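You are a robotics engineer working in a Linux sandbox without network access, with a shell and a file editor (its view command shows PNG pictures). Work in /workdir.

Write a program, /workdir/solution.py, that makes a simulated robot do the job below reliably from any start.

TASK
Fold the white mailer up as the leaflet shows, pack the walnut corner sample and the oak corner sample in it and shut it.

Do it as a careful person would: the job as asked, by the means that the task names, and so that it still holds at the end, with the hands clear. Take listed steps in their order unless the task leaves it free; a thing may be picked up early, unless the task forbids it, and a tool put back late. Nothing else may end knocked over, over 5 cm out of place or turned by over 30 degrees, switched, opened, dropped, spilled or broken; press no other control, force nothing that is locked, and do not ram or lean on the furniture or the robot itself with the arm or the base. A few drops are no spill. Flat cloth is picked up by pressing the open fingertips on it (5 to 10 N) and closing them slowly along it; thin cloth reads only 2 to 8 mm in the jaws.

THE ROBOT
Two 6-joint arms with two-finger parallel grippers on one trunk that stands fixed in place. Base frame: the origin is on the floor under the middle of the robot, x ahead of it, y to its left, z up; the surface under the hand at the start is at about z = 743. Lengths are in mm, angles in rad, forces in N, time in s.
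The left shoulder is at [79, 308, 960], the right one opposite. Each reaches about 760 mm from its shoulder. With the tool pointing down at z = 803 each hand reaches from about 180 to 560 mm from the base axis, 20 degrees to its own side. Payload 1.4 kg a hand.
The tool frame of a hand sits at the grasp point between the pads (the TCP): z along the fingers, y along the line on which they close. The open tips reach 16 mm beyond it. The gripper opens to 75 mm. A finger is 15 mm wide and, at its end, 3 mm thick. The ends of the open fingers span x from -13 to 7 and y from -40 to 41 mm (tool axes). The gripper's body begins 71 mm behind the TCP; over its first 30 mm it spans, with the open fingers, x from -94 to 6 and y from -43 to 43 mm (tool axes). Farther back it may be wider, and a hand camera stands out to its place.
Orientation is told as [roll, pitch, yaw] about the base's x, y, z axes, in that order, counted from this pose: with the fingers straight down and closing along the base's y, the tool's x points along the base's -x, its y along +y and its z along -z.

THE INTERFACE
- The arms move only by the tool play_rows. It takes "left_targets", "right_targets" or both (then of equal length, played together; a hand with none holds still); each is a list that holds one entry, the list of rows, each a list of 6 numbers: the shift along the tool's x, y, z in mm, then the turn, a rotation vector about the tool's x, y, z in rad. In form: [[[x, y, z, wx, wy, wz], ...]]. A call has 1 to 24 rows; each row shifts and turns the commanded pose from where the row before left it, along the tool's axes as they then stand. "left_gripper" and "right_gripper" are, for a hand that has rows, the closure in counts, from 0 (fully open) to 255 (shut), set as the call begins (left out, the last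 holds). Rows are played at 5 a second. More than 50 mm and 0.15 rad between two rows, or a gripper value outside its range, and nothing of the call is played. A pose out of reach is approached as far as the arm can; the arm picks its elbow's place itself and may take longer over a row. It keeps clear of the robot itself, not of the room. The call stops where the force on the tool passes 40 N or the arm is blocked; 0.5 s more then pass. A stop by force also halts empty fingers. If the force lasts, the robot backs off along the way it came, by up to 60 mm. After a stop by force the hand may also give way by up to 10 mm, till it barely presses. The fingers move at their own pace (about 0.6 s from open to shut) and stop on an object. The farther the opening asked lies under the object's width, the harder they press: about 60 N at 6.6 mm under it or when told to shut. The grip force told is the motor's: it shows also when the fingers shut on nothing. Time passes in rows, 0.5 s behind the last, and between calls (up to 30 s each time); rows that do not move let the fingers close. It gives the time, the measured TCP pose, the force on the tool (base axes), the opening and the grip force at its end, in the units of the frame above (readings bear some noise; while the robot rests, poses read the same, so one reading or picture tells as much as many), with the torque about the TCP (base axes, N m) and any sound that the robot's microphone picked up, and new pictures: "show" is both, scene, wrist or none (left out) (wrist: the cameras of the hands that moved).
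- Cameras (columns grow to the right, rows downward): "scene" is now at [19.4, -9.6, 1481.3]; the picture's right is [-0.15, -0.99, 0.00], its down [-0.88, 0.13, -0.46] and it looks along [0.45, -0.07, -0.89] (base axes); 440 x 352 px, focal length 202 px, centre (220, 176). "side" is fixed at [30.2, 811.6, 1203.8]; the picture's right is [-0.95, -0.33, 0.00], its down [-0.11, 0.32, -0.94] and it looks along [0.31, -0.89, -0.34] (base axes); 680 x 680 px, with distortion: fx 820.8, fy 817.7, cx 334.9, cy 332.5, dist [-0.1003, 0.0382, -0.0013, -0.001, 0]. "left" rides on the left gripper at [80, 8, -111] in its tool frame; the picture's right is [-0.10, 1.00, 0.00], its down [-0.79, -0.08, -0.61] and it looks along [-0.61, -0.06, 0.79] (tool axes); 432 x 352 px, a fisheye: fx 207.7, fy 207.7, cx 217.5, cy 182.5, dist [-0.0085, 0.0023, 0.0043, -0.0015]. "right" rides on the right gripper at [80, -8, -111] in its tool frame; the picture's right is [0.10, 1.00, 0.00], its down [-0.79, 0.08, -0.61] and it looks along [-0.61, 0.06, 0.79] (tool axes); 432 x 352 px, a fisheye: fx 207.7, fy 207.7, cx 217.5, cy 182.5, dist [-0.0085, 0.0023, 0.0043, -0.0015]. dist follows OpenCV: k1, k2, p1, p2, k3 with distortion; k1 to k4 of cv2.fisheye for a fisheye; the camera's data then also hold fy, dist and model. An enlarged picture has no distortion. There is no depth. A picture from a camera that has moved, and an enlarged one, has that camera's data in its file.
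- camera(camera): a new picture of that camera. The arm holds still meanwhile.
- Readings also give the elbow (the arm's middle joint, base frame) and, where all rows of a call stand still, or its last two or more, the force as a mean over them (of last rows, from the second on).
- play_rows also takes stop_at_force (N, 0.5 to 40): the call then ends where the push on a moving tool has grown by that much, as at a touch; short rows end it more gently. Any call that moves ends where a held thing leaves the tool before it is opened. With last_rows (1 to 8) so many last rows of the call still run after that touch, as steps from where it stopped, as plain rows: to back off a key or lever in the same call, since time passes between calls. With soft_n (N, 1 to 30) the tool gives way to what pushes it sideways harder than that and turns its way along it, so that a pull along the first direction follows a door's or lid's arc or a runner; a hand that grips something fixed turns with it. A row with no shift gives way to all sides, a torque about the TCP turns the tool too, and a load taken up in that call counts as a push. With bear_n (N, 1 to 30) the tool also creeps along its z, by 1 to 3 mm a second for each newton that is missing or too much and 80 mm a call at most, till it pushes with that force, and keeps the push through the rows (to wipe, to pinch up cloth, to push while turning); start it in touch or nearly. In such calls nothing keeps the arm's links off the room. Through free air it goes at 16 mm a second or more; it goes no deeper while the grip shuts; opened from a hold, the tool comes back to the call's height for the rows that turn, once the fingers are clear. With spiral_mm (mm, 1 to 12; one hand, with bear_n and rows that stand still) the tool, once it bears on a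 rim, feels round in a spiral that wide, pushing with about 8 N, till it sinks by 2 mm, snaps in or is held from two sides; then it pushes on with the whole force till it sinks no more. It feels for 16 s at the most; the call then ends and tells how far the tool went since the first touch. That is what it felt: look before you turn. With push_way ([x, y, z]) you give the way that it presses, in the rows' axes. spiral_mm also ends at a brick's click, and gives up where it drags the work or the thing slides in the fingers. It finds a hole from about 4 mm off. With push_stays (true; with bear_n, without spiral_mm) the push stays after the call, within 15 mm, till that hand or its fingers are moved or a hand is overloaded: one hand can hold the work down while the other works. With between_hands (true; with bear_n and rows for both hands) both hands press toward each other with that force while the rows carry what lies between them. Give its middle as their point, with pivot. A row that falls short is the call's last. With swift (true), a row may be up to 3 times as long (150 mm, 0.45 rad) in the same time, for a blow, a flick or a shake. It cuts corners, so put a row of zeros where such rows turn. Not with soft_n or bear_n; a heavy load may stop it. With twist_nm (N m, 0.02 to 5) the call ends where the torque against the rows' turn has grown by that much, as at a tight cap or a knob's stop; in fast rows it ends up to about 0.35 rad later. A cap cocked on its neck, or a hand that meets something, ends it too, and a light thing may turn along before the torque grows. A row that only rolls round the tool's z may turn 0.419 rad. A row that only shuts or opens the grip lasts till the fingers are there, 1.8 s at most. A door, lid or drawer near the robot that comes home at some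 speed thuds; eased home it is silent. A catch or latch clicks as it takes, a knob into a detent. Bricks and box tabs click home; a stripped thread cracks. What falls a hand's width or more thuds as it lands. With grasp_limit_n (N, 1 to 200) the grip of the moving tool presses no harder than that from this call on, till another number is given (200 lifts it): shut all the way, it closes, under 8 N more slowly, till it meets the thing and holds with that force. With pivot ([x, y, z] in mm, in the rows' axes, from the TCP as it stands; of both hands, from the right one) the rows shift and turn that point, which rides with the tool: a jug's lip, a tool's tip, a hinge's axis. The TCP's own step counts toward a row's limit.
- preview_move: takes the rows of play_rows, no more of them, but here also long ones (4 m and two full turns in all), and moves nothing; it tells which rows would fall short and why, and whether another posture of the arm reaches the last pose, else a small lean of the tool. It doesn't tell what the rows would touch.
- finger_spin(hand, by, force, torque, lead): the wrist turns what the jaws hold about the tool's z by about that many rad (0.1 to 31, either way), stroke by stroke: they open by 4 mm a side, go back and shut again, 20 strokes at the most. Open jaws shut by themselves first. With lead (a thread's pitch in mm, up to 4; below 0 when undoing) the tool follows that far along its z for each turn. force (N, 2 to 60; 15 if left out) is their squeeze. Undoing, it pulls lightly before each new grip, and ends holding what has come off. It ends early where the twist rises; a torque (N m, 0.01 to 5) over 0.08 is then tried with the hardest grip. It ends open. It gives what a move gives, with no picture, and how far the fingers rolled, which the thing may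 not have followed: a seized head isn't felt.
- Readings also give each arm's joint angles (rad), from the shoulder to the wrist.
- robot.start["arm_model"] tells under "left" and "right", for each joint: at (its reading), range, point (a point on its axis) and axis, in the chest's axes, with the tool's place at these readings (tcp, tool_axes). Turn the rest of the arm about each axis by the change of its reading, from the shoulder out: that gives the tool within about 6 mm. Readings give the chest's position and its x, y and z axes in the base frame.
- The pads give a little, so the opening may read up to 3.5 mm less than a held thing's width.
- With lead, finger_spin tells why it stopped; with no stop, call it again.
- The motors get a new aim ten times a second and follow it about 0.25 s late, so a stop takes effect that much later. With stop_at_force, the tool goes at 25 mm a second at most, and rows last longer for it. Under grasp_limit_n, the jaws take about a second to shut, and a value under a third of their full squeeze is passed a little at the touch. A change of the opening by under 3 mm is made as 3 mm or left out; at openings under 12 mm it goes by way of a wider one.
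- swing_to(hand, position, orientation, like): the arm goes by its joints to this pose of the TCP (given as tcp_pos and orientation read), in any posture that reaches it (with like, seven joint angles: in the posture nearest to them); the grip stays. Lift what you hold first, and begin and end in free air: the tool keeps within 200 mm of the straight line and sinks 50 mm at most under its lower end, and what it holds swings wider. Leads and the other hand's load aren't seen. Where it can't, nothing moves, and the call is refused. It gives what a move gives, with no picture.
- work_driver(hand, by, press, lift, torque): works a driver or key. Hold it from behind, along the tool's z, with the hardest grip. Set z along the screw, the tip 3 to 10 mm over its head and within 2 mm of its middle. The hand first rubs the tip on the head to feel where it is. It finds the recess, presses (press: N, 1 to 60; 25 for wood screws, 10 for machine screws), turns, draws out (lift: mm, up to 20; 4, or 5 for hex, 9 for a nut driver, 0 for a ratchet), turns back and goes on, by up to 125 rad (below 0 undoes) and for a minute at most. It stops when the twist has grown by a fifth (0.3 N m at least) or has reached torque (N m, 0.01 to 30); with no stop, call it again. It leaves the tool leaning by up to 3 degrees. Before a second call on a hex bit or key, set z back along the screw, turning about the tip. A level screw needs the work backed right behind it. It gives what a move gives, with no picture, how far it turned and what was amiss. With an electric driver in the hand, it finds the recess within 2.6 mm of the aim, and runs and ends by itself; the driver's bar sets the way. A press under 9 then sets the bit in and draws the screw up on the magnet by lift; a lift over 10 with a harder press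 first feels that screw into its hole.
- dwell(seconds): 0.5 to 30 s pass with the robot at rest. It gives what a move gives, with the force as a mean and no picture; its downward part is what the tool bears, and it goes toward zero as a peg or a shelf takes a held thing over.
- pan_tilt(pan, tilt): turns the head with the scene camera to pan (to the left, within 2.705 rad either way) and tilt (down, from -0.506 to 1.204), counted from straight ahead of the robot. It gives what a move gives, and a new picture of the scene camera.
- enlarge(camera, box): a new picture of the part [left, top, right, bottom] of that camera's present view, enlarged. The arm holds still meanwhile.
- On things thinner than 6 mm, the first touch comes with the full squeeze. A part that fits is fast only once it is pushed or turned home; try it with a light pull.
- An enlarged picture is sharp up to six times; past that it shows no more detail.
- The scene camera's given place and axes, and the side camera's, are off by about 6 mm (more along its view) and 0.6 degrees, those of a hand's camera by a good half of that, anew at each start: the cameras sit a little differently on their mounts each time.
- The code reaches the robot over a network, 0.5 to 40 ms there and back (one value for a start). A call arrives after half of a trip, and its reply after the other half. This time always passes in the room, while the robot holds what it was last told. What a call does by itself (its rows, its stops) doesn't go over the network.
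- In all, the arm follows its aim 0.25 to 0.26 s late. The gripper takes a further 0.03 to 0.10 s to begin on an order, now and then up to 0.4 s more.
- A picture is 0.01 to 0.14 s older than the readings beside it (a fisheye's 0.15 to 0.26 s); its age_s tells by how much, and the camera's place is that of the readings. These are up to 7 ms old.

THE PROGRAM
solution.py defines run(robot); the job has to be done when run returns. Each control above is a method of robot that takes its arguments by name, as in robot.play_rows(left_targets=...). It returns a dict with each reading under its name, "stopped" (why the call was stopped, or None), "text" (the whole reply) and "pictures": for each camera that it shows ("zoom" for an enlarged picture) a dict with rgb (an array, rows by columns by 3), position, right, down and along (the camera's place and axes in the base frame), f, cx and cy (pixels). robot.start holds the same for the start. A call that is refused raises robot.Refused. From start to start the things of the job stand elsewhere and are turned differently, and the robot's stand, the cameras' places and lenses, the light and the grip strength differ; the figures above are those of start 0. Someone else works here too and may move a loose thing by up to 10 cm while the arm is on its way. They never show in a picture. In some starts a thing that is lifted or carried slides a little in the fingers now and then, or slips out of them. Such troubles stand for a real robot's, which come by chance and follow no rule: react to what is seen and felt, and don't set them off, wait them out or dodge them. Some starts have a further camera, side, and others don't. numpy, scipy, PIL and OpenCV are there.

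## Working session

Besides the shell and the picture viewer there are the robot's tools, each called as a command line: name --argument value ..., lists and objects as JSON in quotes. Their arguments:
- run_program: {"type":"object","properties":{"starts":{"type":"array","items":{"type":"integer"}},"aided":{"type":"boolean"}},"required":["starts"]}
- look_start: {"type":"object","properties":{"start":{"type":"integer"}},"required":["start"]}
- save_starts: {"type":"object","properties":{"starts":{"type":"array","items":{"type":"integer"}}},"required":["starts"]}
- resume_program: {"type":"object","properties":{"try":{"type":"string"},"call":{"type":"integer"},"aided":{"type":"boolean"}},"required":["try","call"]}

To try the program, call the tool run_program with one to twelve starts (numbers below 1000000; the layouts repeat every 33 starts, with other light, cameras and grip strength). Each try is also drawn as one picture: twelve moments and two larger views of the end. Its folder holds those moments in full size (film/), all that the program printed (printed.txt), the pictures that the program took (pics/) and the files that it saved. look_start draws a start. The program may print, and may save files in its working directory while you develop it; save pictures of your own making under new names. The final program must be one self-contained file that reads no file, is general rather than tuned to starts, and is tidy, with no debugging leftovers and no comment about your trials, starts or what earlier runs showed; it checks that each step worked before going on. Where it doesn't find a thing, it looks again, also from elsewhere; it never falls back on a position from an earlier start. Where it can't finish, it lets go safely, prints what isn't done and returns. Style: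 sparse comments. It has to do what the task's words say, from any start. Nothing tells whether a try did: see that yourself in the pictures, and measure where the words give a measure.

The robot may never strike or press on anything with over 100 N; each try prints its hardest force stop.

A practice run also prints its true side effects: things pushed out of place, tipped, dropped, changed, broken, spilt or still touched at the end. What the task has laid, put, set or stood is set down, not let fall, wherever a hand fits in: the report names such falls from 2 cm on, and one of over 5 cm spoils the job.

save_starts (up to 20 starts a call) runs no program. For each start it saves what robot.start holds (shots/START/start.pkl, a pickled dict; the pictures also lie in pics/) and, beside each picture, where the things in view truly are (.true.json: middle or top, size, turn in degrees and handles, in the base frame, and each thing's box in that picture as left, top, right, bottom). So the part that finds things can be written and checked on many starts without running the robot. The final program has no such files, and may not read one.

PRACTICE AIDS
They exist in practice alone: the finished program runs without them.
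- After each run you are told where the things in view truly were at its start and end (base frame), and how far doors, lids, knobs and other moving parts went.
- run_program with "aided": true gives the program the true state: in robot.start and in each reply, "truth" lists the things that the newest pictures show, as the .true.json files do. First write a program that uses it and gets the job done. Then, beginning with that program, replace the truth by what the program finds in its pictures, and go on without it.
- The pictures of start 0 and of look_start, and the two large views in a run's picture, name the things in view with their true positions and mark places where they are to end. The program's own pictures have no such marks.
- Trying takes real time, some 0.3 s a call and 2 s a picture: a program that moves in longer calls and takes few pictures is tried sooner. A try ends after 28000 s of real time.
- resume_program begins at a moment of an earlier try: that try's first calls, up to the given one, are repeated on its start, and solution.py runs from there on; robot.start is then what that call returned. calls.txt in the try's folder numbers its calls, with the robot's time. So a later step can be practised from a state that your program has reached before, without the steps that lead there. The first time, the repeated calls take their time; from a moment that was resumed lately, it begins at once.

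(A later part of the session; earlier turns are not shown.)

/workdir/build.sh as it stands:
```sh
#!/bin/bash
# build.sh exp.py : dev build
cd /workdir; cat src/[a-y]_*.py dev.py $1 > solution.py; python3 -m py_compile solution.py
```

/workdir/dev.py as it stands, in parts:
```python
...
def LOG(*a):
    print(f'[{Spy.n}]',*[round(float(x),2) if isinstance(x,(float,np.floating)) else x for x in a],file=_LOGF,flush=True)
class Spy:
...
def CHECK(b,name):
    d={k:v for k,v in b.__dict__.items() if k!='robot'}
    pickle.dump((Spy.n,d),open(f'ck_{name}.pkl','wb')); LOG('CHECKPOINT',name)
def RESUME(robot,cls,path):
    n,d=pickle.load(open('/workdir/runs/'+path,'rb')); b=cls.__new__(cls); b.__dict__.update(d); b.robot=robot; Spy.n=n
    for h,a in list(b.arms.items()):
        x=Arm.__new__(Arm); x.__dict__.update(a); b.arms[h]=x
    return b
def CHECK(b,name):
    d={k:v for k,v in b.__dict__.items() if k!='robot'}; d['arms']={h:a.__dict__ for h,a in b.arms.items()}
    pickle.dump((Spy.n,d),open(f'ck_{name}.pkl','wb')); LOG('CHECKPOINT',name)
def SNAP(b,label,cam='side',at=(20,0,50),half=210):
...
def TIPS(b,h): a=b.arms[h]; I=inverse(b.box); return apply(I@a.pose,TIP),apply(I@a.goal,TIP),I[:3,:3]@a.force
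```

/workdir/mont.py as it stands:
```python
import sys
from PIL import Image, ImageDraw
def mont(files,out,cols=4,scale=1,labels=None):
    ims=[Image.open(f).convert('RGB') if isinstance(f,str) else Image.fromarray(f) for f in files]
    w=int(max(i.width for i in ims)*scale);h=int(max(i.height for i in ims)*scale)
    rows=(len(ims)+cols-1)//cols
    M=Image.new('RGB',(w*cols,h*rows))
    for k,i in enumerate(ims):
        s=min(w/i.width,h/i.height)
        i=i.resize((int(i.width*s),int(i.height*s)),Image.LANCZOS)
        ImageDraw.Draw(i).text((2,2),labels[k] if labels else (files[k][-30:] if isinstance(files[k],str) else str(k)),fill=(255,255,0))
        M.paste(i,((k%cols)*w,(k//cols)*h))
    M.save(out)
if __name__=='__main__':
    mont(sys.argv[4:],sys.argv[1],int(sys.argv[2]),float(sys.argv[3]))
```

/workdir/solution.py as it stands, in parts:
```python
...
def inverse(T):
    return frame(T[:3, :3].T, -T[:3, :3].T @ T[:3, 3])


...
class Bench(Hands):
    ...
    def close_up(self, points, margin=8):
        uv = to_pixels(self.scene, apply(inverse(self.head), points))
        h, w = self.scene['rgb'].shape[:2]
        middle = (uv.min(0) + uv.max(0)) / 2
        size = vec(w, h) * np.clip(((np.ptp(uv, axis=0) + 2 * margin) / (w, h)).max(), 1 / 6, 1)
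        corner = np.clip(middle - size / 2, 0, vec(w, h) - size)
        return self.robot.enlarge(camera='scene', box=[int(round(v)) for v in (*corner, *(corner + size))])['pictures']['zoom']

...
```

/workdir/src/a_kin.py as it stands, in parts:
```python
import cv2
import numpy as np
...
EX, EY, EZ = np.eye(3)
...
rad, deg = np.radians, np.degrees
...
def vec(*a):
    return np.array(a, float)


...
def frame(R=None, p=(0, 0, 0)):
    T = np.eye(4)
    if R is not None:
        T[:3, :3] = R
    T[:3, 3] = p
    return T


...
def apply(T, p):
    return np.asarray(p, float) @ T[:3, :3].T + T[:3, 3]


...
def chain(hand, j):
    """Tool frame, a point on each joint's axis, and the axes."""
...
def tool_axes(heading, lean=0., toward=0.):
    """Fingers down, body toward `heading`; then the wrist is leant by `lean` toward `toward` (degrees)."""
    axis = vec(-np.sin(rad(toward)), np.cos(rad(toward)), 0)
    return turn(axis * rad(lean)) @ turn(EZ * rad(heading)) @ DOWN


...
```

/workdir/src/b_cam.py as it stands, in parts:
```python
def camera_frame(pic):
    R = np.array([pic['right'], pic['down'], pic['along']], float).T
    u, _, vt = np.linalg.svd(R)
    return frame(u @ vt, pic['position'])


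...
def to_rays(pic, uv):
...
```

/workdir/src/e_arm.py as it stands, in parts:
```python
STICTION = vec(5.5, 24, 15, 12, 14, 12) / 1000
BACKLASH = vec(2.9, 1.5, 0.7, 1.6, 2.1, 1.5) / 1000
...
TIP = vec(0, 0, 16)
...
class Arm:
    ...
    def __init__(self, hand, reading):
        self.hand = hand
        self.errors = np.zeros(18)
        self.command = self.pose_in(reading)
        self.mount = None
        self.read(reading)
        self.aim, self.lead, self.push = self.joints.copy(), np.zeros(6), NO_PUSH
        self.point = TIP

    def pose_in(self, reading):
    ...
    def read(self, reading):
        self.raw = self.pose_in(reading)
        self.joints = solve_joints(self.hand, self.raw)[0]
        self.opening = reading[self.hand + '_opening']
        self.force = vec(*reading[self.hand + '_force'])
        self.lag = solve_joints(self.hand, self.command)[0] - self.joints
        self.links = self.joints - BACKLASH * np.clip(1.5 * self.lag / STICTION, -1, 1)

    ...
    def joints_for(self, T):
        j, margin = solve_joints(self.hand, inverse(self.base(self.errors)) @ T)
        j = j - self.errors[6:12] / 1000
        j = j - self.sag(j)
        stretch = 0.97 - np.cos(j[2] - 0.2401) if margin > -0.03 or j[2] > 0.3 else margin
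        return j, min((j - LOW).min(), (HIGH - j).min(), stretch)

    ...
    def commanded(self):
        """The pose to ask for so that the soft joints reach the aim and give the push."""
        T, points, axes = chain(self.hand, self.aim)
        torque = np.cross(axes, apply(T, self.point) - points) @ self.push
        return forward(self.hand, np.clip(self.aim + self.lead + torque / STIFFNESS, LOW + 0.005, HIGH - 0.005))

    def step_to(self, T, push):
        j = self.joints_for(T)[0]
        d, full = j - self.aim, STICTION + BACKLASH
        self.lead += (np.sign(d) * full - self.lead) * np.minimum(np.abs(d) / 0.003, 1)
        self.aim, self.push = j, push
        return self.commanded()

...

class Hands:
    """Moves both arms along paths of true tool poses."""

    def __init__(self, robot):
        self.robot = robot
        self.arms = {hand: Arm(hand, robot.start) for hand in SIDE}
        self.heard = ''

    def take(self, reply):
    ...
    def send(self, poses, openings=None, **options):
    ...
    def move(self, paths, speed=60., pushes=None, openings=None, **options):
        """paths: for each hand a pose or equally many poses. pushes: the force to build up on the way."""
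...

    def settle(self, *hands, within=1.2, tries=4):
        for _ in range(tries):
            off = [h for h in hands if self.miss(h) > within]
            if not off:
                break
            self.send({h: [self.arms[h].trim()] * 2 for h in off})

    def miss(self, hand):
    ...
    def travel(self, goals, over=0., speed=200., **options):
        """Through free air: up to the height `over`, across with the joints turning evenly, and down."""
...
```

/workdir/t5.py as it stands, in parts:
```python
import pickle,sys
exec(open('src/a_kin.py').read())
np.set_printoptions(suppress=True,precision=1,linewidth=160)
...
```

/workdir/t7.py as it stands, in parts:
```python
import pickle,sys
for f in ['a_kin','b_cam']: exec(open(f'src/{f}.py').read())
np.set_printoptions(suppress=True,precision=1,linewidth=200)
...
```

```bash
cd /workdir; python3 - <<'E'
import re
s=open('src/e_arm.py').read()
a=s.index('    def step_to'); b=s.index('class Hands')
s=s[:a]+'''    def sliding_lag(self, way):
        return np.where(way > 0, self.friction[0], -self.friction[1])

    def step_to(self, T, push):
        j = self.joints_for(T)[0]
        d = j - self.aim
        full = self.sliding_lag(d) + np.sign(d) * BACKLASH
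        self.lead += (full - self.lead) * np.minimum(np.abs(d) / 0.003, 1)
        self.aim, self.push = j, push
        self.way = np.where(np.abs(d) > 0.003, np.sign(d), 0)
        return self.commanded()

    def learn_friction(self):
        for row, way in enumerate((1, -1)):
            seen = np.clip(way * self.lag, 0.2 * STICTION, 1.7 * STICTION)
            self.friction[row] += 0.4 * (seen - self.friction[row]) * (self.way == way)

    def trim(self):
        """Moves the few joints that bring the fingertip home best, and lets the others stick."""
        T, points, axes = chain(self.hand, self.joints)
        J = np.cross(axes, apply(T, TIP) - points).T
        miss = apply(self.goal, TIP) - apply(self.pose, TIP)
        options = []
        for n in (1, 2, 3):
            for used in map(list, itertools.combinations(range(5), n)):
                d = np.zeros(6)
                d[used] = np.linalg.solve(J[:, used].T @ J[:, used] + 900 * np.eye(n), J[:, used].T @ miss)
                doubt = np.where(d * self.way > 0, 0.002, 0.003)[used] * np.linalg.norm(J[:, used], axis=0)
                skew = 60 * axes.T @ (self.links + d - self.aim)
                options.append((np.sum((J @ d - miss) ** 2) + np.sum(doubt ** 2) + np.sum(skew ** 2), d))
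        d = min(options, key=lambda o: o[0])[1]
        lag = np.sign(d) * np.maximum(np.abs(self.sliding_lag(d)), np.minimum(np.sign(d) * self.lag, 2 * STICTION))
        self.lead, self.way = self.joints + d + lag - self.aim, np.sign(d)
        return self.commanded()


'''+s[b:]
s=s.replace("        self.point = TIP\n","        self.point, self.way, self.friction = TIP, np.zeros(6), np.array([STICTION, STICTION])\n")
s=s.replace('''    def settle(self, *hands, within=1.2, tries=4):
        for _ in range(tries):
            off = [h for h in hands if self.miss(h) > within]
            if not off:
                break
            self.send({h: [self.arms[h].trim()] * 2 for h in off})
''','''    def settle(self, *hands, within=1.5, tries=4):
        """In free air: brings the fingertips to their aim."""
        self.send({h: [self.arms[h].command] for h in hands})
        for _ in range(tries):
            for h in hands:
                self.arms[h].learn_friction()
            hands = [h for h in hands if self.miss(h) > within]
            if not hands:
                break
            self.send({h: [self.arms[h].trim()] * 2 for h in hands})
''')
open('src/e_arm.py','w').write(s)
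s=open('src/a_kin.py').read().replace('import cv2','import itertools\n\nimport cv2'); open('src/a_kin.py','w').write(s)
import json,glob
for f in ['a_kin','b_cam']: exec(open(f'src/{f}.py').read())
f=sorted(glob.glob('runs/006_start22/pics/*scene.png'))[-1]; pic=json.load(open(f[:-3]+'json')); im=cv2.imread(f)
col=im[200:300,220].astype(int); v=200+np.where((np.ptp(col,axis=1)<9)&(col.max(1)<70))[0][0]
C=camera_frame(pic); d=C[:3,:3]@to_rays(pic,(220,v-.5)); print(v,[C[:3,3]+d*(z-C[2,3])/d[2] for z in (893,870)])
E
cat > last.sh <<'E'
#!/bin/bash
# last.sh [run] [cols] : log + montage of snaps
cd /workdir; D=${1:-$(ls -d runs/*|tail -1)}; [ -d "$D" ] || D=$(ls -d runs/$1*|tail -1)
cat $D/log.txt | cut -c1-230 | tail -${N:-70}; ls $D/snap_*.jpg >/dev/null 2>&1 && python3 - $D ${2:-4} <<'P'
import sys,glob
from mont import mont
f=sorted(glob.glob(sys.argv[1]+'/snap_*.jpg'))[-16:]; mont(f,'m.png',int(sys.argv[2]),.9,['']*len(f))
P
E
chmod +x last.sh
cat > exp.py <<'E'
def run(robot):
    b=RESUME(Spy(robot),Bench,'006_start22/ck_cal.pkl')
    for a in b.arms.values(): a.way,a.friction=np.zeros(6),np.array([STICTION,STICTION])
    def at(p,hd,lean=0,tw=0,pt=TIP):
        R=tool_axes(hd,lean,tw); return b.box@frame(R,vec(*p)-R@pt)
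    L,R='left','right'
    b.travel({R:at((25,-75,10),90,30,-80),L:at((-140,45,8),-90,25,180)},over=b.table+70); b.settle(L,R)
    b.move({R:at((25,-75,1),90,30,-80),L:at((-140,45,-1),-90,25,180)},20,pushes={R:(0,0,-3),L:(0,0,-1.5)})
    b.move({},pushes={R:(0,0,-12)})
    LOG(*TIPS(b,L))
    X=b.box[:3,0]
    b.move({L:at((-130,45,-1),-90,25,180)},20,pushes={L:4*X-1*EZ}); LOG(*TIPS(b,L)); SNAP(b,'touch',at=(-110,45,10),half=60)
    for p in [(-130,45,4),(-129,45,12),(-125,45,25),(-110,45,28),(-90,45,35)]:
        b.move({L:at(p,-90,25,180)},20,pushes={L:(4 if p[0]<-120 else 1)*X}); LOG(*TIPS(b,L)); SNAP(b,str(p),at=(-110,45,20),half=80)
    for p in [(-70,45,42),(-50,45,38),(-35,45,25)]:
        b.move({L:at(p,-90,15,180)},30); LOG(*TIPS(b,L)); SNAP(b,str(p),at=(-60,45,30),half=120)
        b.move({L:at((-125,45,42),-90,15,180)},60,pushes={L:0*X}); SNAP(b,'rel',at=(-60,45,30),half=120)
    b.robot.dwell(seconds=20); SNAP(b,'later',at=(-60,45,30),half=120)
E
./build.sh exp.py
```

```text
259 [array([ 57.4392272 ,  -1.51280642, 893.        ]), array([ 58.81685809,  -1.57178023, 870.        ])]
```

resume_program --try "006_start22" --call 45 --aided true

```text
start 22: the program ran to its end; ended at 144 s after 33 calls; force stops 0; side effects: sample mailer is still touched; picture: runs/008_start22/film.png
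truly, at the start (base frame, mm): white mailer middle [394.0, 32.0, 758.0], turned -81.0 degrees; walnut corner sample middle [514.0, 326.0, 766.0], turned -88.0 degrees; white mailer inside top [398.0, 32.0, 759.0], turned -81.0 degrees; oak corner sample middle [520.0, -260.0, 766.0], turned -50.0 degrees; white mailer left front ear middle [277.0, 150.0, 758.0], turned to -0.0 degrees (shut 90.0, open 0.0); white mailer left outer wall middle [372.0, 170.0, 758.0], turned to 0.0 degrees (shut 90.0, open 0.0); white mailer left wall top middle [366.0, 204.0, 758.0], turned to -0.0 degrees (shut 90.0, open 0.0); white mailer left inner wall middle [361.0, 238.0, 758.0], turned to -0.0 degrees (shut 90.0, open 0.0); white mailer front wall middle [297.0, 16.0, 758.0], turned to 0.0 degrees (shut 90.0, open 0.0); white mailer left back ear middle [468.0, 180.0, 758.0], turned to 0.0 degrees (shut 90.0, open 0.0); white mailer back wall middle [491.0, 47.0, 758.0], turned to 0.0 degrees (shut 90.0, open 0.0); white mailer right front ear middle [320.0, -117.0, 758.0], turned to -0.0 degrees (shut 90.0, open 0.0); white mailer left lid wing middle [568.0, 182.0, 758.0], turned to 0.0 degrees (shut 90.0, open 0.0); white mailer right outer wall middle [416.0, -106.0, 758.0], turned to 0.0 degrees (shut 90.0, open 0.0); white mailer lid middle [586.0, 63.0, 758.0], turned to -0.0 degrees (shut 90.0, open 0.0); packing work board middle [523.0, -49.0, 752.0], turned -81.0 degrees
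truly, at the end (base frame, mm): white mailer middle [394.0, 32.0, 758.0], turned -81.0 degrees; walnut corner sample middle [514.0, 326.0, 766.0], turned -88.0 degrees; white mailer inside top [398.0, 33.0, 759.0], turned -81.0 degrees; oak corner sample middle [520.0, -260.0, 766.0], turned -50.0 degrees; white mailer right outer wall middle [416.0, -106.0, 758.0], turned to 0.0 degrees (shut 90.0, open 0.0); white mailer front wall middle [297.0, 17.0, 758.0], turned to -0.0 degrees (shut 90.0, open 0.0); white mailer right back ear middle [511.0, -86.0, 758.0], turned to 0.0 degrees (shut 90.0, open 0.0); packing work board middle [523.0, -49.0, 752.0], turned -81.0 degrees; white mailer right wall top middle [422.0, -141.0, 758.0], turned to -0.0 degrees (shut 90.0, open 0.0); white mailer back wall middle [491.0, 47.0, 758.0], turned to 0.0 degrees (shut 90.0, open 0.0); white mailer left front ear middle [277.0, 150.0, 758.0], turned to -0.0 degrees (shut 90.0, open 0.0); white mailer right inner wall middle [427.0, -175.0, 758.0], turned to -0.0 degrees (shut 90.0, open 0.0); white mailer right front ear middle [320.0, -116.0, 758.0], turned to 0.0 degrees (shut 90.0, open 0.0); white mailer left outer wall middle [372.0, 170.0, 758.0], turned to -0.0 degrees (shut 90.0, open 0.0); white mailer right lid wing middle [607.0, -56.0, 758.0], turned to 0.0 degrees (shut 90.0, open 0.0); white mailer lid middle [586.0, 63.0, 758.0], turned to -0.0 degrees (shut 90.0, open 0.0)
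truly, parts that move: white mailer left front ear turns from 90 (shut) to 0 (open) degrees: -0 at the start, -0 to -0 on the way, -0 at the end; white mailer left outer wall turns from 90 (shut) to 0 (open) degrees: 0 at the start, 0 to 0 on the way, -0 at the end; white mailer left wall top turns from 90 (shut) to 0 (open) degrees: -0 at the start, -0 to -0 on the way, -0 at the end; white mailer left inner wall turns from 90 (shut) to 0 (open) degrees: -0 at the start, -0 to -0 on the way, -0 at the end; white mailer front wall turns from 90 (shut) to 0 (open) degrees: 0 at the start, 0 to 0 on the way, -0 at the end; white mailer left back ear turns from 90 (shut) to 0 (open) degrees: 0 at the start, 0 to 0 on the way, -0 at the end; white mailer back wall turns from 90 (shut) to 0 (open) degrees: 0 at the start, 0 to 0 on the way, 0 at the end; white mailer right front ear turns from 90 (shut) to 0 (open) degrees: -0 at the start, -0 to -0 on the way, 0 at the end
```

```bash
cd /workdir; ./last.sh
```

```text
[52] [-140.    48.3   -1.3] [-140.   45.   -1.] [-0.2 -1.9  6.3]
[53] [-130.4   47.6   -1.2] [-130.   45.   -1.] [-5.6  2.7  3.1]
[54] SNAP touch [394.0, 32.0, 758.0] 9.0 tilt 0 
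[55] [-119.    43.6    8.9] [-130.   45.    4.] [-0.1  1.  -4.7]
[56] SNAP (-130, 45, 4) [394.0, 32.0, 758.0] 9.0 tilt 0 
[57] [-117.8   41.5   14.7] [-129.   45.   12.] [-0.8  0.9 -4.2]
[58] SNAP (-129, 45, 12) [394.0, 32.0, 758.0] 9.0 tilt 0 
[59] [-115.5   41.3   28.4] [-125.   45.   25.] [-1.3 -0.6 -4.2]
[60] SNAP (-125, 45, 25) [394.0, 32.0, 758.0] 9.0 tilt 0 
[61] [-105.9   42.6   30.4] [-110.   45.   28.] [-1.6  1.4 -3.4]
[62] SNAP (-110, 45, 28) [394.0, 32.0, 758.0] 9.0 tilt 0 
[63] [-87.4  42.6  36.6] [-90.  45.  35.] [-0.2  0.  -4.4]
[64] SNAP (-90, 45, 35) [394.0, 32.0, 758.0] 9.0 tilt 0 
[65] [-63.8  40.8  43.3] [-70.  45.  42.] [-3.2  5.7  1.2]
[66] SNAP (-70, 45, 42) [394.0, 32.0, 758.0] 9.0 tilt 0 
[68] SNAP rel [394.0, 32.0, 758.0] 9.0 tilt 0 
[69] [-51.3  44.9  37. ] [-50.  45.  38.] [-4.7  6.2  0.9]
[70] SNAP (-50, 45, 38) [394.0, 32.0, 758.0] 9.0 tilt 0 
[72] SNAP rel [394.0, 32.0, 758.0] 9.0 tilt 0 
[73] [-37.9  45.8  23.6] [-35.  45.  25.] [-4.2  5.1  1.5]
[74] SNAP (-35, 45, 25) [394.0, 32.0, 758.0] 9.0 tilt 0 
[76] SNAP rel [394.0, 32.0, 758.0] 9.0 tilt 0 
[78] SNAP later [394.0, 32.0, 758.0] 9.0 tilt 0 
```

View /workdir/m.png

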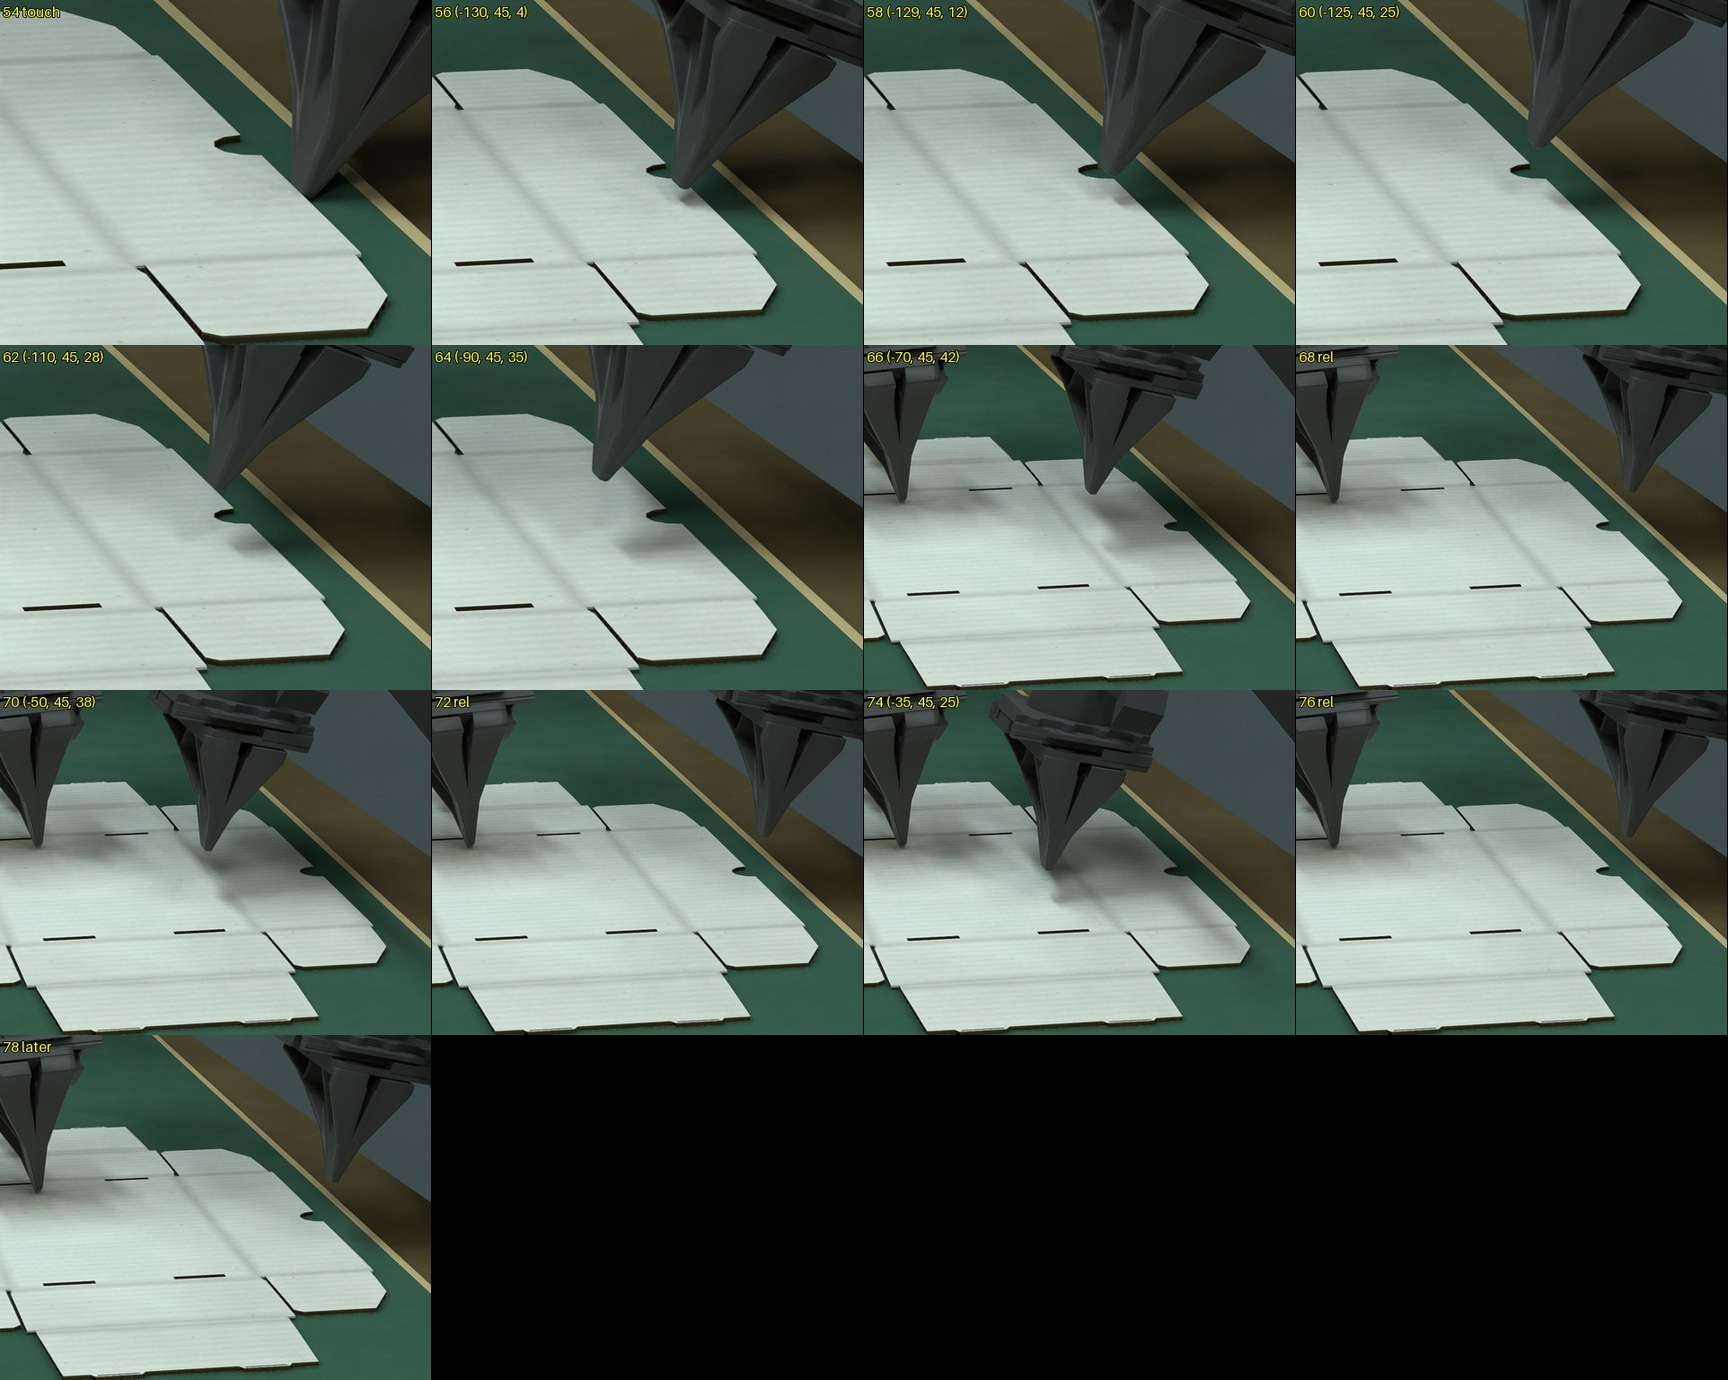

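```bash
cd /workdir
cat >> dev.py <<'E'
def ANG(b,at=(0,0,20)):
    n0=Spy.n; b.close_up(apply(b.box,np.array(at)+np.array([[-.7,-1,0],[.7,1,0]])*60),0)
    T={k:t for k,t in Spy.truth.items() if t['n']>n0}
    short=lambda k:k.replace('left ','L').replace('right ','R').replace(' wall','').replace('wall ','').replace('front ear','fe').replace('back ear','be').replace('lid wing','wing')
    m=T.get('white mailer')
    return (f"{m['centre']} {m['yaw']+90} t{m['tilt']} " if m else '')+' '.join(f"{short(k)}={t['now']:.0f}" for k,t in sorted(T.items()) if 'now' in t and abs(t['now'])>.5)
E
cat > exp.py <<'E'
def run(robot):
    b=RESUME(Spy(robot),Bench,'006_start22/ck_cal.pkl')
    for a in b.arms.values(): a.way,a.friction=np.zeros(6),np.array([STICTION,STICTION])
    def at(p,hd,lean=0,tw=0,pt=TIP):
        R=tool_axes(hd,lean,tw); return b.box@frame(R,vec(*p)-R@pt)
    L,R='left','right'
    b.travel({R:at((25,-75,10),90,30,-80)},over=b.table+70); b.settle(R)
    b.move({R:at((25,-75,1),90,30,-80)},20,pushes={R:(0,0,-3)})
    b.move({},pushes={R:(0,0,-15)})
    X=b.box[:3,0]
    for op,lean,F in [(50,8,5),(50,20,5),(50,35,5),(50,45,5),(50,20,9),(0,5,7)]:
        pt=vec(0,-op/2,16); a=b.arms[L]; a.point=pt
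        P=lambda x,z:at((x,45,z),-90,lean,180,pt)
        tip=lambda:apply(inverse(b.box)@a.pose,pt)
        b.travel({L:P(-140,8)},over=b.table+50,openings={L:op}); b.settle(L)
        b.move({L:P(-140,-1)},20,pushes={L:(0,0,-2)})
        b.move({L:P(-130,-1)},20,pushes={L:2*X-2*EZ})
        b.move({},pushes={L:F*X-2*EZ}); LOG(op,lean,F,tip(),ANG(b))
        b.move({},pushes={L:F*X}); LOG('   ',tip(),ANG(b))
        for x,z in [(-130,2),(-130,8),(-127,20)]:
            b.move({L:P(x,z)},10); LOG('   ',tip(),ANG(b))
        SNAP(b,f'{op} {lean} {F}',at=(-110,45,20),half=90)
        b.move({L:P(-140,20)},30,pushes={L:0*X}); LOG('  rel',ANG(b))
        if Spy.truth['front wall']['now']>5:
            b.travel({L:at((-120,45,0),-90)},over=b.table+100,openings={L:0}); b.move({},pushes={L:-5*EZ}); b.move({L:at((-120,45,50),-90)},pushes={L:0*X}); LOG('  flat',ANG(b))
E
./build.sh exp.py
```

```text
(no output)
```

resume_program --try "006_start22" --call 45 --aided true

```text
start 22: the program ran to its end; ended at 199 s after 130 calls; force stops 0; side effects: sample mailer is still touched; picture: runs/009_start22/film.png
truly, at the start (base frame, mm): white mailer middle [394.0, 32.0, 758.0], turned -81.0 degrees; walnut corner sample middle [514.0, 326.0, 766.0], turned -88.0 degrees; white mailer inside top [398.0, 32.0, 759.0], turned -81.0 degrees; oak corner sample middle [520.0, -260.0, 766.0], turned -50.0 degrees; white mailer left front ear middle [277.0, 150.0, 758.0], turned to -0.0 degrees (shut 90.0, open 0.0); white mailer left outer wall middle [372.0, 170.0, 758.0], turned to 0.0 degrees (shut 90.0, open 0.0); white mailer left wall top middle [366.0, 204.0, 758.0], turned to -0.0 degrees (shut 90.0, open 0.0); white mailer left inner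 wall middle [361.0, 238.0, 758.0], turned to -0.0 degrees (shut 90.0, open 0.0); white mailer front wall middle [297.0, 16.0, 758.0], turned to 0.0 degrees (shut 90.0, open 0.0); white mailer left back ear middle [468.0, 180.0, 758.0], turned to 0.0 degrees (shut 90.0, open 0.0); white mailer back wall middle [491.0, 47.0, 758.0], turned to 0.0 degrees (shut 90.0, open 0.0); white mailer right front ear middle [320.0, -117.0, 758.0], turned to -0.0 degrees (shut 90.0, open 0.0); white mailer left lid wing middle [568.0, 182.0, 758.0], turned to 0.0 degrees (shut 90.0, open 0.0); white mailer right outer wall middle [416.0, -106.0, 758.0], turned to 0.0 degrees (shut 90.0, open 0.0); white mailer lid middle [586.0, 63.0, 758.0], turned to -0.0 degrees (shut 90.0, open 0.0); packing work board middle [523.0, -49.0, 752.0], turned -81.0 degrees
truly, at the end (base frame, mm): white mailer middle [394.0, 32.0, 758.0], turned -81.0 degrees; walnut corner sample middle [514.0, 326.0, 766.0], turned -88.0 degrees; white mailer inside top [398.0, 33.0, 759.0], turned -81.0 degrees; oak corner sample middle [520.0, -260.0, 766.0], turned -50.0 degrees; white mailer right outer wall middle [416.0, -106.0, 758.0], turned to 0.0 degrees (shut 90.0, open 0.0); white mailer front wall middle [298.0, 17.0, 758.0], turned to 1.0 degrees (shut 90.0, open 0.0); white mailer right back ear middle [511.0, -86.0, 758.0], turned to 0.0 degrees (shut 90.0, open 0.0); white mailer right wall top middle [422.0, -141.0, 758.0], turned to -0.0 degrees (shut 90.0, open 0.0); packing work board middle [523.0, -49.0, 752.0], turned -81.0 degrees; white mailer back wall middle [491.0, 48.0, 758.0], turned to 0.0 degrees (shut 90.0, open 0.0); white mailer left front ear middle [277.0, 150.0, 758.0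], turned to -0.0 degrees (shut 90.0, open 0.0); white mailer right inner wall middle [427.0, -174.0, 758.0], turned to -0.0 degrees (shut 90.0, open 0.0); white mailer right front ear middle [320.0, -116.0, 758.0], turned to 0.0 degrees (shut 90.0, open 0.0); white mailer left outer wall middle [372.0, 170.0, 758.0], turned to -0.0 degrees (shut 90.0, open 0.0); white mailer right lid wing middle [607.0, -56.0, 758.0], turned to 0.0 degrees (shut 90.0, open 0.0); white mailer lid middle [586.0, 63.0, 758.0], turned to -0.0 degrees (shut 90.0, open 0.0)
truly, parts that move: white mailer left front ear turns from 90 (shut) to 0 (open) degrees: -0 at the start, -0 to -0 on the way, -0 at the end; white mailer left outer wall turns from 90 (shut) to 0 (open) degrees: 0 at the start, 0 to 0 on the way, -0 at the end; white mailer left wall top turns from 90 (shut) to 0 (open) degrees: -0 at the start, -0 to -0 on the way, -0 at the end; white mailer left inner wall turns from 90 (shut) to 0 (open) degrees: -0 at the start, -0 to -0 on the way, -0 at the end; white mailer front wall turns from 90 (shut) to 0 (open) degrees: 0 at the start, 0 to 5.5 on the way, 1 at the end; white mailer left back ear turns from 90 (shut) to 0 (open) degrees: 0 at the start, 0 to 0 on the way, 0 at the end; white mailer back wall turns from 90 (shut) to 0 (open) degrees: 0 at the start, 0 to 0 on the way, 0 at the end; white mailer right front ear turns from 90 (shut) to 0 (open) degrees: -0 at the start, -0 to -0 on the way, 0 at the end
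```

```bash
cd /workdir; ./last.sh
```

```text
[62] 50 8 5 [-128.7   47.8   -1.9] [394.0, 32.0, 758.0] 9.0 t0 
[64]     [-128.5   48.    -1.9] [394.0, 32.0, 758.0] 9.0 t0 
[66]     [-128.1   47.7    0.6] [394.0, 32.0, 758.0] 9.0 t0 front=2
[68]     [-128.    47.6    5.2] [394.0, 32.0, 758.0] 9.0 t0 front=6
[70]     [-105.8   34.4   22.1] [394.0, 32.0, 758.0] 9.0 t0 
[71] SNAP 50 8 5 [394.0, 32.0, 758.0] 9.0 tilt 0 
[73]   rel [394.0, 32.0, 758.0] 9.0 t0 
[83] 50 20 5 [-128.5   44.8   -1.3] [394.0, 32.0, 758.0] 9.0 t0 
[85]     [-128.3   44.8   -1.1] [394.0, 32.0, 758.0] 9.0 t0 
[87]     [-128.1   44.8    1. ] [394.0, 32.0, 758.0] 9.0 t0 front=3
[89]     [-115.    41.8   14.8] [394.0, 32.0, 758.0] 9.0 t0 front=1
[91]     [-109.4   37.6   25.2] [394.0, 32.0, 758.0] 9.0 t0 front=1
[92] SNAP 50 20 5 [394.0, 32.0, 758.0] 9.0 tilt 0 front=1
[94]   rel [394.0, 32.0, 758.0] 9.0 t0 front=1
[101] 50 35 5 [-128.7   47.7   -0.7] [394.0, 32.0, 758.0] 9.0 t0 front=1
[103]     [-128.4   47.8   -0.6] [394.0, 32.0, 758.0] 9.0 t0 front=1
[105]     [-127.8   47.5    0.7] [394.0, 32.0, 758.0] 9.0 t0 front=2
[107]     [-116.3   42.8   14.8] [394.0, 32.0, 758.0] 9.0 t0 front=1
[109]     [-114.4   41.6   25. ] [394.0, 32.0, 758.0] 9.0 t0 front=1
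[110] SNAP 50 35 5 [394.0, 32.0, 758.0] 9.0 tilt 0 front=1
[112]   rel [394.0, 32.0, 758.0] 9.0 t0 front=1
[113] TEXT left hand out of reach, approached as far as the arm can: row 8 (row 8: the arm would meet the robot's body; short by 11.0 mm and 0.0 rad)
[119] TEXT left hand out of reach, approached as far as the arm can: row 1 (row 1: the arm would meet the robot's body; short by 6.0 mm and 0.0 rad)
[122] 50 45 5 [-117.9   52.7   15.3] [394.0, 32.0, 758.0] 9.0 t0 front=1
[124]     [-113.4   52.5   18.8] [394.0, 32.0, 758.0] 9.0 t0 front=1
[126]     [-112.1   48.1   32.3] [394.0, 32.0, 758.0] 9.0 t0 front=1
[128]     [-110.7   44.1   37.4] [394.0, 32.0, 758.0] 9.0 t0 front=1
[130]     [-108.1   39.    54. ] [394.0, 32.0, 758.0] 9.0 t0 front=1
[131] SNAP 50 45 5 [394.0, 32.0, 758.0] 9.0 tilt 0 front=1
[133]   rel [394.0, 32.0, 758.0] 9.0 t0 front=1
[143] 50 20 9 [-91.6  35.8  23.1] [394.0, 32.0, 758.0] 9.0 t0 front=1
[145]     [-87.2  33.9  25.7] [394.0, 32.0, 758.0] 9.0 t0 front=1
[147]     [-83.8  27.6  41.1] [394.0, 32.0, 758.0] 9.0 t0 front=1
[149]     [-85.   30.9  44.5] [394.0, 32.0, 758.0] 9.0 t0 front=1
[151]     [-82.5  31.   58.2] [394.0, 32.0, 758.0] 9.0 t0 front=1
[152] SNAP 50 20 9 [394.0, 32.0, 758.0] 9.0 tilt 0 front=1
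[154]   rel [394.0, 32.0, 758.0] 9.0 t0 front=1
[164] 0 5 7 [-96.2  43.7  21.2] [394.0, 32.0, 758.0] 9.0 t0 front=1
[166]     [-92.6  39.6  23.1] [394.0, 32.0, 758.0] 9.0 t0 front=1
[168]     [-87.   29.8  38.6] [394.0, 32.0, 758.0] 9.0 t0 front=1
[170]     [-87.2  30.3  42.3] [394.0, 32.0, 758.0] 9.0 t0 front=1
[172]     [-86.4  30.7  53.9] [394.0, 32.0, 758.0] 9.0 t0 front=1
[173] SNAP 0 5 7 [394.0, 32.0, 758.0] 9.0 tilt 0 front=1
[175]   rel [394.0, 32.0, 758.0] 9.0 t0 front=1
```

```bash
cd /workdir; cat > exp.py <<'E'
def run(robot):
    b=RESUME(Spy(robot),Bench,'006_start22/ck_cal.pkl')
    for a in b.arms.values(): a.way,a.friction=np.zeros(6),np.array([STICTION,STICTION])
    def at(p,hd,lean=0,tw=0,pt=TIP):
        R=tool_axes(hd,lean,tw); return b.box@frame(R,vec(*p)-R@pt)
    L,R='left','right'
    b.travel({R:at((25,-10,10),90,35,-90)},over=b.table+70); b.settle(R)
    b.move({R:at((25,-10,1),90,35,-90)},20,pushes={R:(0,0,-3)})
    b.move({},pushes={R:(0,0,-15)})
    Y=b.box[:3,1]
    for name,x,y0,yh,op,lean,F in [('inner',0,240,178,50,12,5),('ear',92,168,105,50,12,3)]:
        pt=vec(0,op/2,16); a=b.arms[L]; a.point=pt
        P=lambda y,z:at((x,y,z),0,lean,90,pt)
        tip=lambda:(apply(inverse(b.box)@a.pose,pt),b.box[:3,:3].T@a.force)
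        b.travel({L:P(y0+10,8)},over=b.table+100,openings={L:op}); b.settle(L)
        b.move({L:P(y0+10,-1)},20,pushes={L:(0,0,-2)})
        b.move({L:P(y0,-1)},20,pushes={L:-2*Y-2*EZ})
        b.move({},pushes={L:-F*Y-1*EZ}); LOG(name,op,lean,F,*tip(),ANG(b,(x,y0,0)))
        for th in [3,6,9,12,16,20,25,30]:
            r=y0-yh
            b.move({L:P(yh+r*np.cos(rad(th)),-1+r*np.sin(rad(th)))},20); LOG('   ',th,*tip()); SNAP(b,f'{name} {th}',at=(x,y0,10),half=70)
        b.move({L:P(y0+10,30)},30,pushes={L:0*Y}); LOG('  rel',ANG(b,(x,y0,0)))
E
./build.sh exp.py
```

```text
(no output)
```

resume_program --try "006_start22" --call 45 --aided true

```text
start 22: the program ran to its end; ended at 138 s after 62 calls; force stops 0; side effects: sample mailer is still touched; picture: runs/010_start22/film.png
truly, at the start (base frame, mm): white mailer middle [394.0, 32.0, 758.0], turned -81.0 degrees; walnut corner sample middle [514.0, 326.0, 766.0], turned -88.0 degrees; white mailer inside top [398.0, 32.0, 759.0], turned -81.0 degrees; oak corner sample middle [520.0, -260.0, 766.0], turned -50.0 degrees; white mailer left front ear middle [277.0, 150.0, 758.0], turned to -0.0 degrees (shut 90.0, open 0.0); white mailer left outer wall middle [372.0, 170.0, 758.0], turned to 0.0 degrees (shut 90.0, open 0.0); white mailer left wall top middle [366.0, 204.0, 758.0], turned to -0.0 degrees (shut 90.0, open 0.0); white mailer left inner wall middle [361.0, 238.0, 758.0], turned to -0.0 degrees (shut 90.0, open 0.0); white mailer front wall middle [297.0, 16.0, 758.0], turned to 0.0 degrees (shut 90.0, open 0.0); white mailer left back ear middle [468.0, 180.0, 758.0], turned to 0.0 degrees (shut 90.0, open 0.0); white mailer back wall middle [491.0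, 47.0, 758.0], turned to 0.0 degrees (shut 90.0, open 0.0); white mailer right front ear middle [320.0, -117.0, 758.0], turned to -0.0 degrees (shut 90.0, open 0.0); white mailer left lid wing middle [568.0, 182.0, 758.0], turned to 0.0 degrees (shut 90.0, open 0.0); white mailer right outer wall middle [416.0, -106.0, 758.0], turned to 0.0 degrees (shut 90.0, open 0.0); white mailer lid middle [586.0, 63.0, 758.0], turned to -0.0 degrees (shut 90.0, open 0.0); packing work board middle [523.0, -49.0, 752.0], turned -81.0 degrees
truly, at the end (base frame, mm): white mailer middle [394.0, 32.0, 758.0], turned -81.0 degrees; walnut corner sample middle [514.0, 326.0, 766.0], turned -88.0 degrees; white mailer inside top [398.0, 33.0, 759.0], turned -81.0 degrees; oak corner sample middle [520.0, -260.0, 766.0], turned -50.0 degrees; white mailer left back ear middle [468.0, 180.0, 759.0], turned to 1.2 degrees (shut 90.0, open 0.0); white mailer back wall middle [491.0, 47.0, 758.0], turned to 0.0 degrees (shut 90.0, open 0.0); white mailer left outer wall middle [372.0, 170.0, 758.0], turned to 0.0 degrees (shut 90.0, open 0.0); white mailer left wall top middle [366.0, 205.0, 758.0], turned to -0.1 degrees (shut 90.0, open 0.0); white mailer left lid wing middle [568.0, 182.0, 758.0], turned to 0.0 degrees (shut 90.0, open 0.0); white mailer left inner wall middle [361.0, 238.0, 758.0], turned to 0.1 degrees (shut 90.0, open 0.0); white mailer right outer wall middle [416.0, -106.0, 758.0], turned to 0.0 degrees (shut 90.0, open 0.0); white mailer front wall middle [297.0, 16.0, 758.0], turned to 0.0 degrees (shut 90.0, open 0.0); packing work board middle [523.0, -49.0, 752.0], turned -81.0 degrees; white mailer right back ear middle [511.0, -86.0, 758.0], turned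 to 0.0 degrees (shut 90.0, open 0.0); white mailer right wall top middle [422.0, -141.0, 758.0], turned to -0.0 degrees (shut 90.0, open 0.0); white mailer right front ear middle [320.0, -117.0, 758.0], turned to 0.0 degrees (shut 90.0, open 0.0)
truly, parts that move: white mailer left front ear turns from 90 (shut) to 0 (open) degrees: -0 at the start, -0 to -0 on the way, 0 at the end; white mailer left outer wall turns from 90 (shut) to 0 (open) degrees: 0 at the start, 0 to 6.3 on the way, 0 at the end; white mailer left wall top turns from 90 (shut) to 0 (open) degrees: -0 at the start, -0.1 to 7.9 on the way, -0.1 at the end; white mailer left inner wall turns from 90 (shut) to 0 (open) degrees: -0 at the start, -0 to 7.5 on the way, 0.1 at the end; white mailer front wall turns from 90 (shut) to 0 (open) degrees: 0 at the start, 0 to 0 on the way, 0 at the end; white mailer left back ear turns from 90 (shut) to 0 (open) degrees: 0 at the start, 0 to 1.2 on the way, 1.2 at the end; white mailer back wall turns from 90 (shut) to 0 (open) degrees: 0 at the start, 0 to 0 on the way, 0 at the end; white mailer right front ear turns from 90 (shut) to 0 (open) degrees: -0 at the start, -0 to -0 on the way, 0 at the end
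```

```bash
cd /workdir; ./last.sh
```

```text
[61] inner 50 12 5 [  0.  238.3  -2.3] [-4.3  5.6  2.8] [394.0, 32.0, 758.0] 9.0 t0 
[62]     3 [ -0.1 238.5  -0.6] [ 0.5  4.2 -3.7]
[63] SNAP inner 3 [394.0, 32.0, 758.0] 9.0 tilt 0 Louter=1
[64]     6 [  0.  238.5   2.3] [ 0.7  3.6 -4. ]
[65] SNAP inner 6 [394.0, 32.0, 758.0] 9.0 tilt 0 Louter=2
[66]     9 [ -0.2 238.1   5.8] [ 0.7  4.5 -4.2]
[67] SNAP inner 9 [394.0, 32.0, 758.0] 9.0 tilt 0 Linner=1 Louter=2 Ltop=1
[68]     12 [  0.2 237.8   9. ] [-0.2  4.9 -5. ]
[69] SNAP inner 12 [394.0, 32.0, 758.0] 9.0 tilt 0 Linner=2 Louter=3 Ltop=2
[70]     16 [  0.1 237.2  13.7] [-1.3  4.8 -3.9]
[71] SNAP inner 16 [394.0, 32.0, 758.0] 9.0 tilt 0 Linner=3 Louter=4 Ltop=3
[72]     20 [  0.2 236.5  17.1] [-0.4  4.8 -3.8]
[73] SNAP inner 20 [394.0, 32.0, 758.0] 9.0 tilt 0 Linner=3 Louter=5 Ltop=4
[74]     25 [  0.2 235.2  23.7] [-0.4  6.1 -4.7]
[75] SNAP inner 25 [394.0, 32.0, 758.0] 9.0 tilt 0 Linner=5 Louter=6 Ltop=6
[76]     30 [ -0.  233.1  28.7] [ 0.1  6.5 -3.2]
[77] SNAP inner 30 [394.0, 32.0, 758.0] 9.0 tilt 0 Linner=8 Louter=6 Ltop=8
[79]   rel [394.0, 32.0, 758.0] 9.0 t0 
[89] ear 50 12 3 [ 91.9 166.6  -0.3] [-4.1  4.6  1.5] [394.0, 32.0, 758.0] 9.0 t0 
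[90]     3 [ 91.8 166.8   0.5] [-0.2  3.6 -3.9]
[91] SNAP ear 3 [394.0, 32.0, 758.0] 9.0 tilt 0 Lbe=1
[92]     6 [ 91.8 160.4   4.8] [ 0.8  0.4 -3.9]
[93] SNAP ear 6 [394.0, 32.0, 758.0] 9.0 tilt 0 Lbe=1
[94]     9 [ 93.3 156.4   8.2] [ 0.8  1.2 -4. ]
[95] SNAP ear 9 [394.0, 32.0, 758.0] 9.0 tilt 0 Lbe=1
[96]     12 [ 96.  155.5  11. ] [ 0.1  1.7 -4. ]
[97] SNAP ear 12 [394.0, 32.0, 758.0] 9.0 tilt 0 Lbe=1
[98]     16 [ 95.7 155.5  14.3] [ 1.5  0.9 -3.7]
[99] SNAP ear 16 [394.0, 32.0, 758.0] 9.0 tilt 0 Lbe=1
[100]     20 [ 95.2 153.5  18. ] [ 0.1  1.8 -3.6]
[101] SNAP ear 20 [394.0, 32.0, 758.0] 9.0 tilt 0 Lbe=1
[102]     25 [ 95.5 150.9  23.1] [-0.2  0.3 -3.5]
[103] SNAP ear 25 [394.0, 32.0, 758.0] 9.0 tilt 0 Lbe=1
[104]     30 [ 94.  148.6  28. ] [ 0.5  0.7 -4.1]
[105] SNAP ear 30 [394.0, 32.0, 758.0] 9.0 tilt 0 Lbe=1
[107]   rel [394.0, 32.0, 758.0] 9.0 t0 Lbe=1
```

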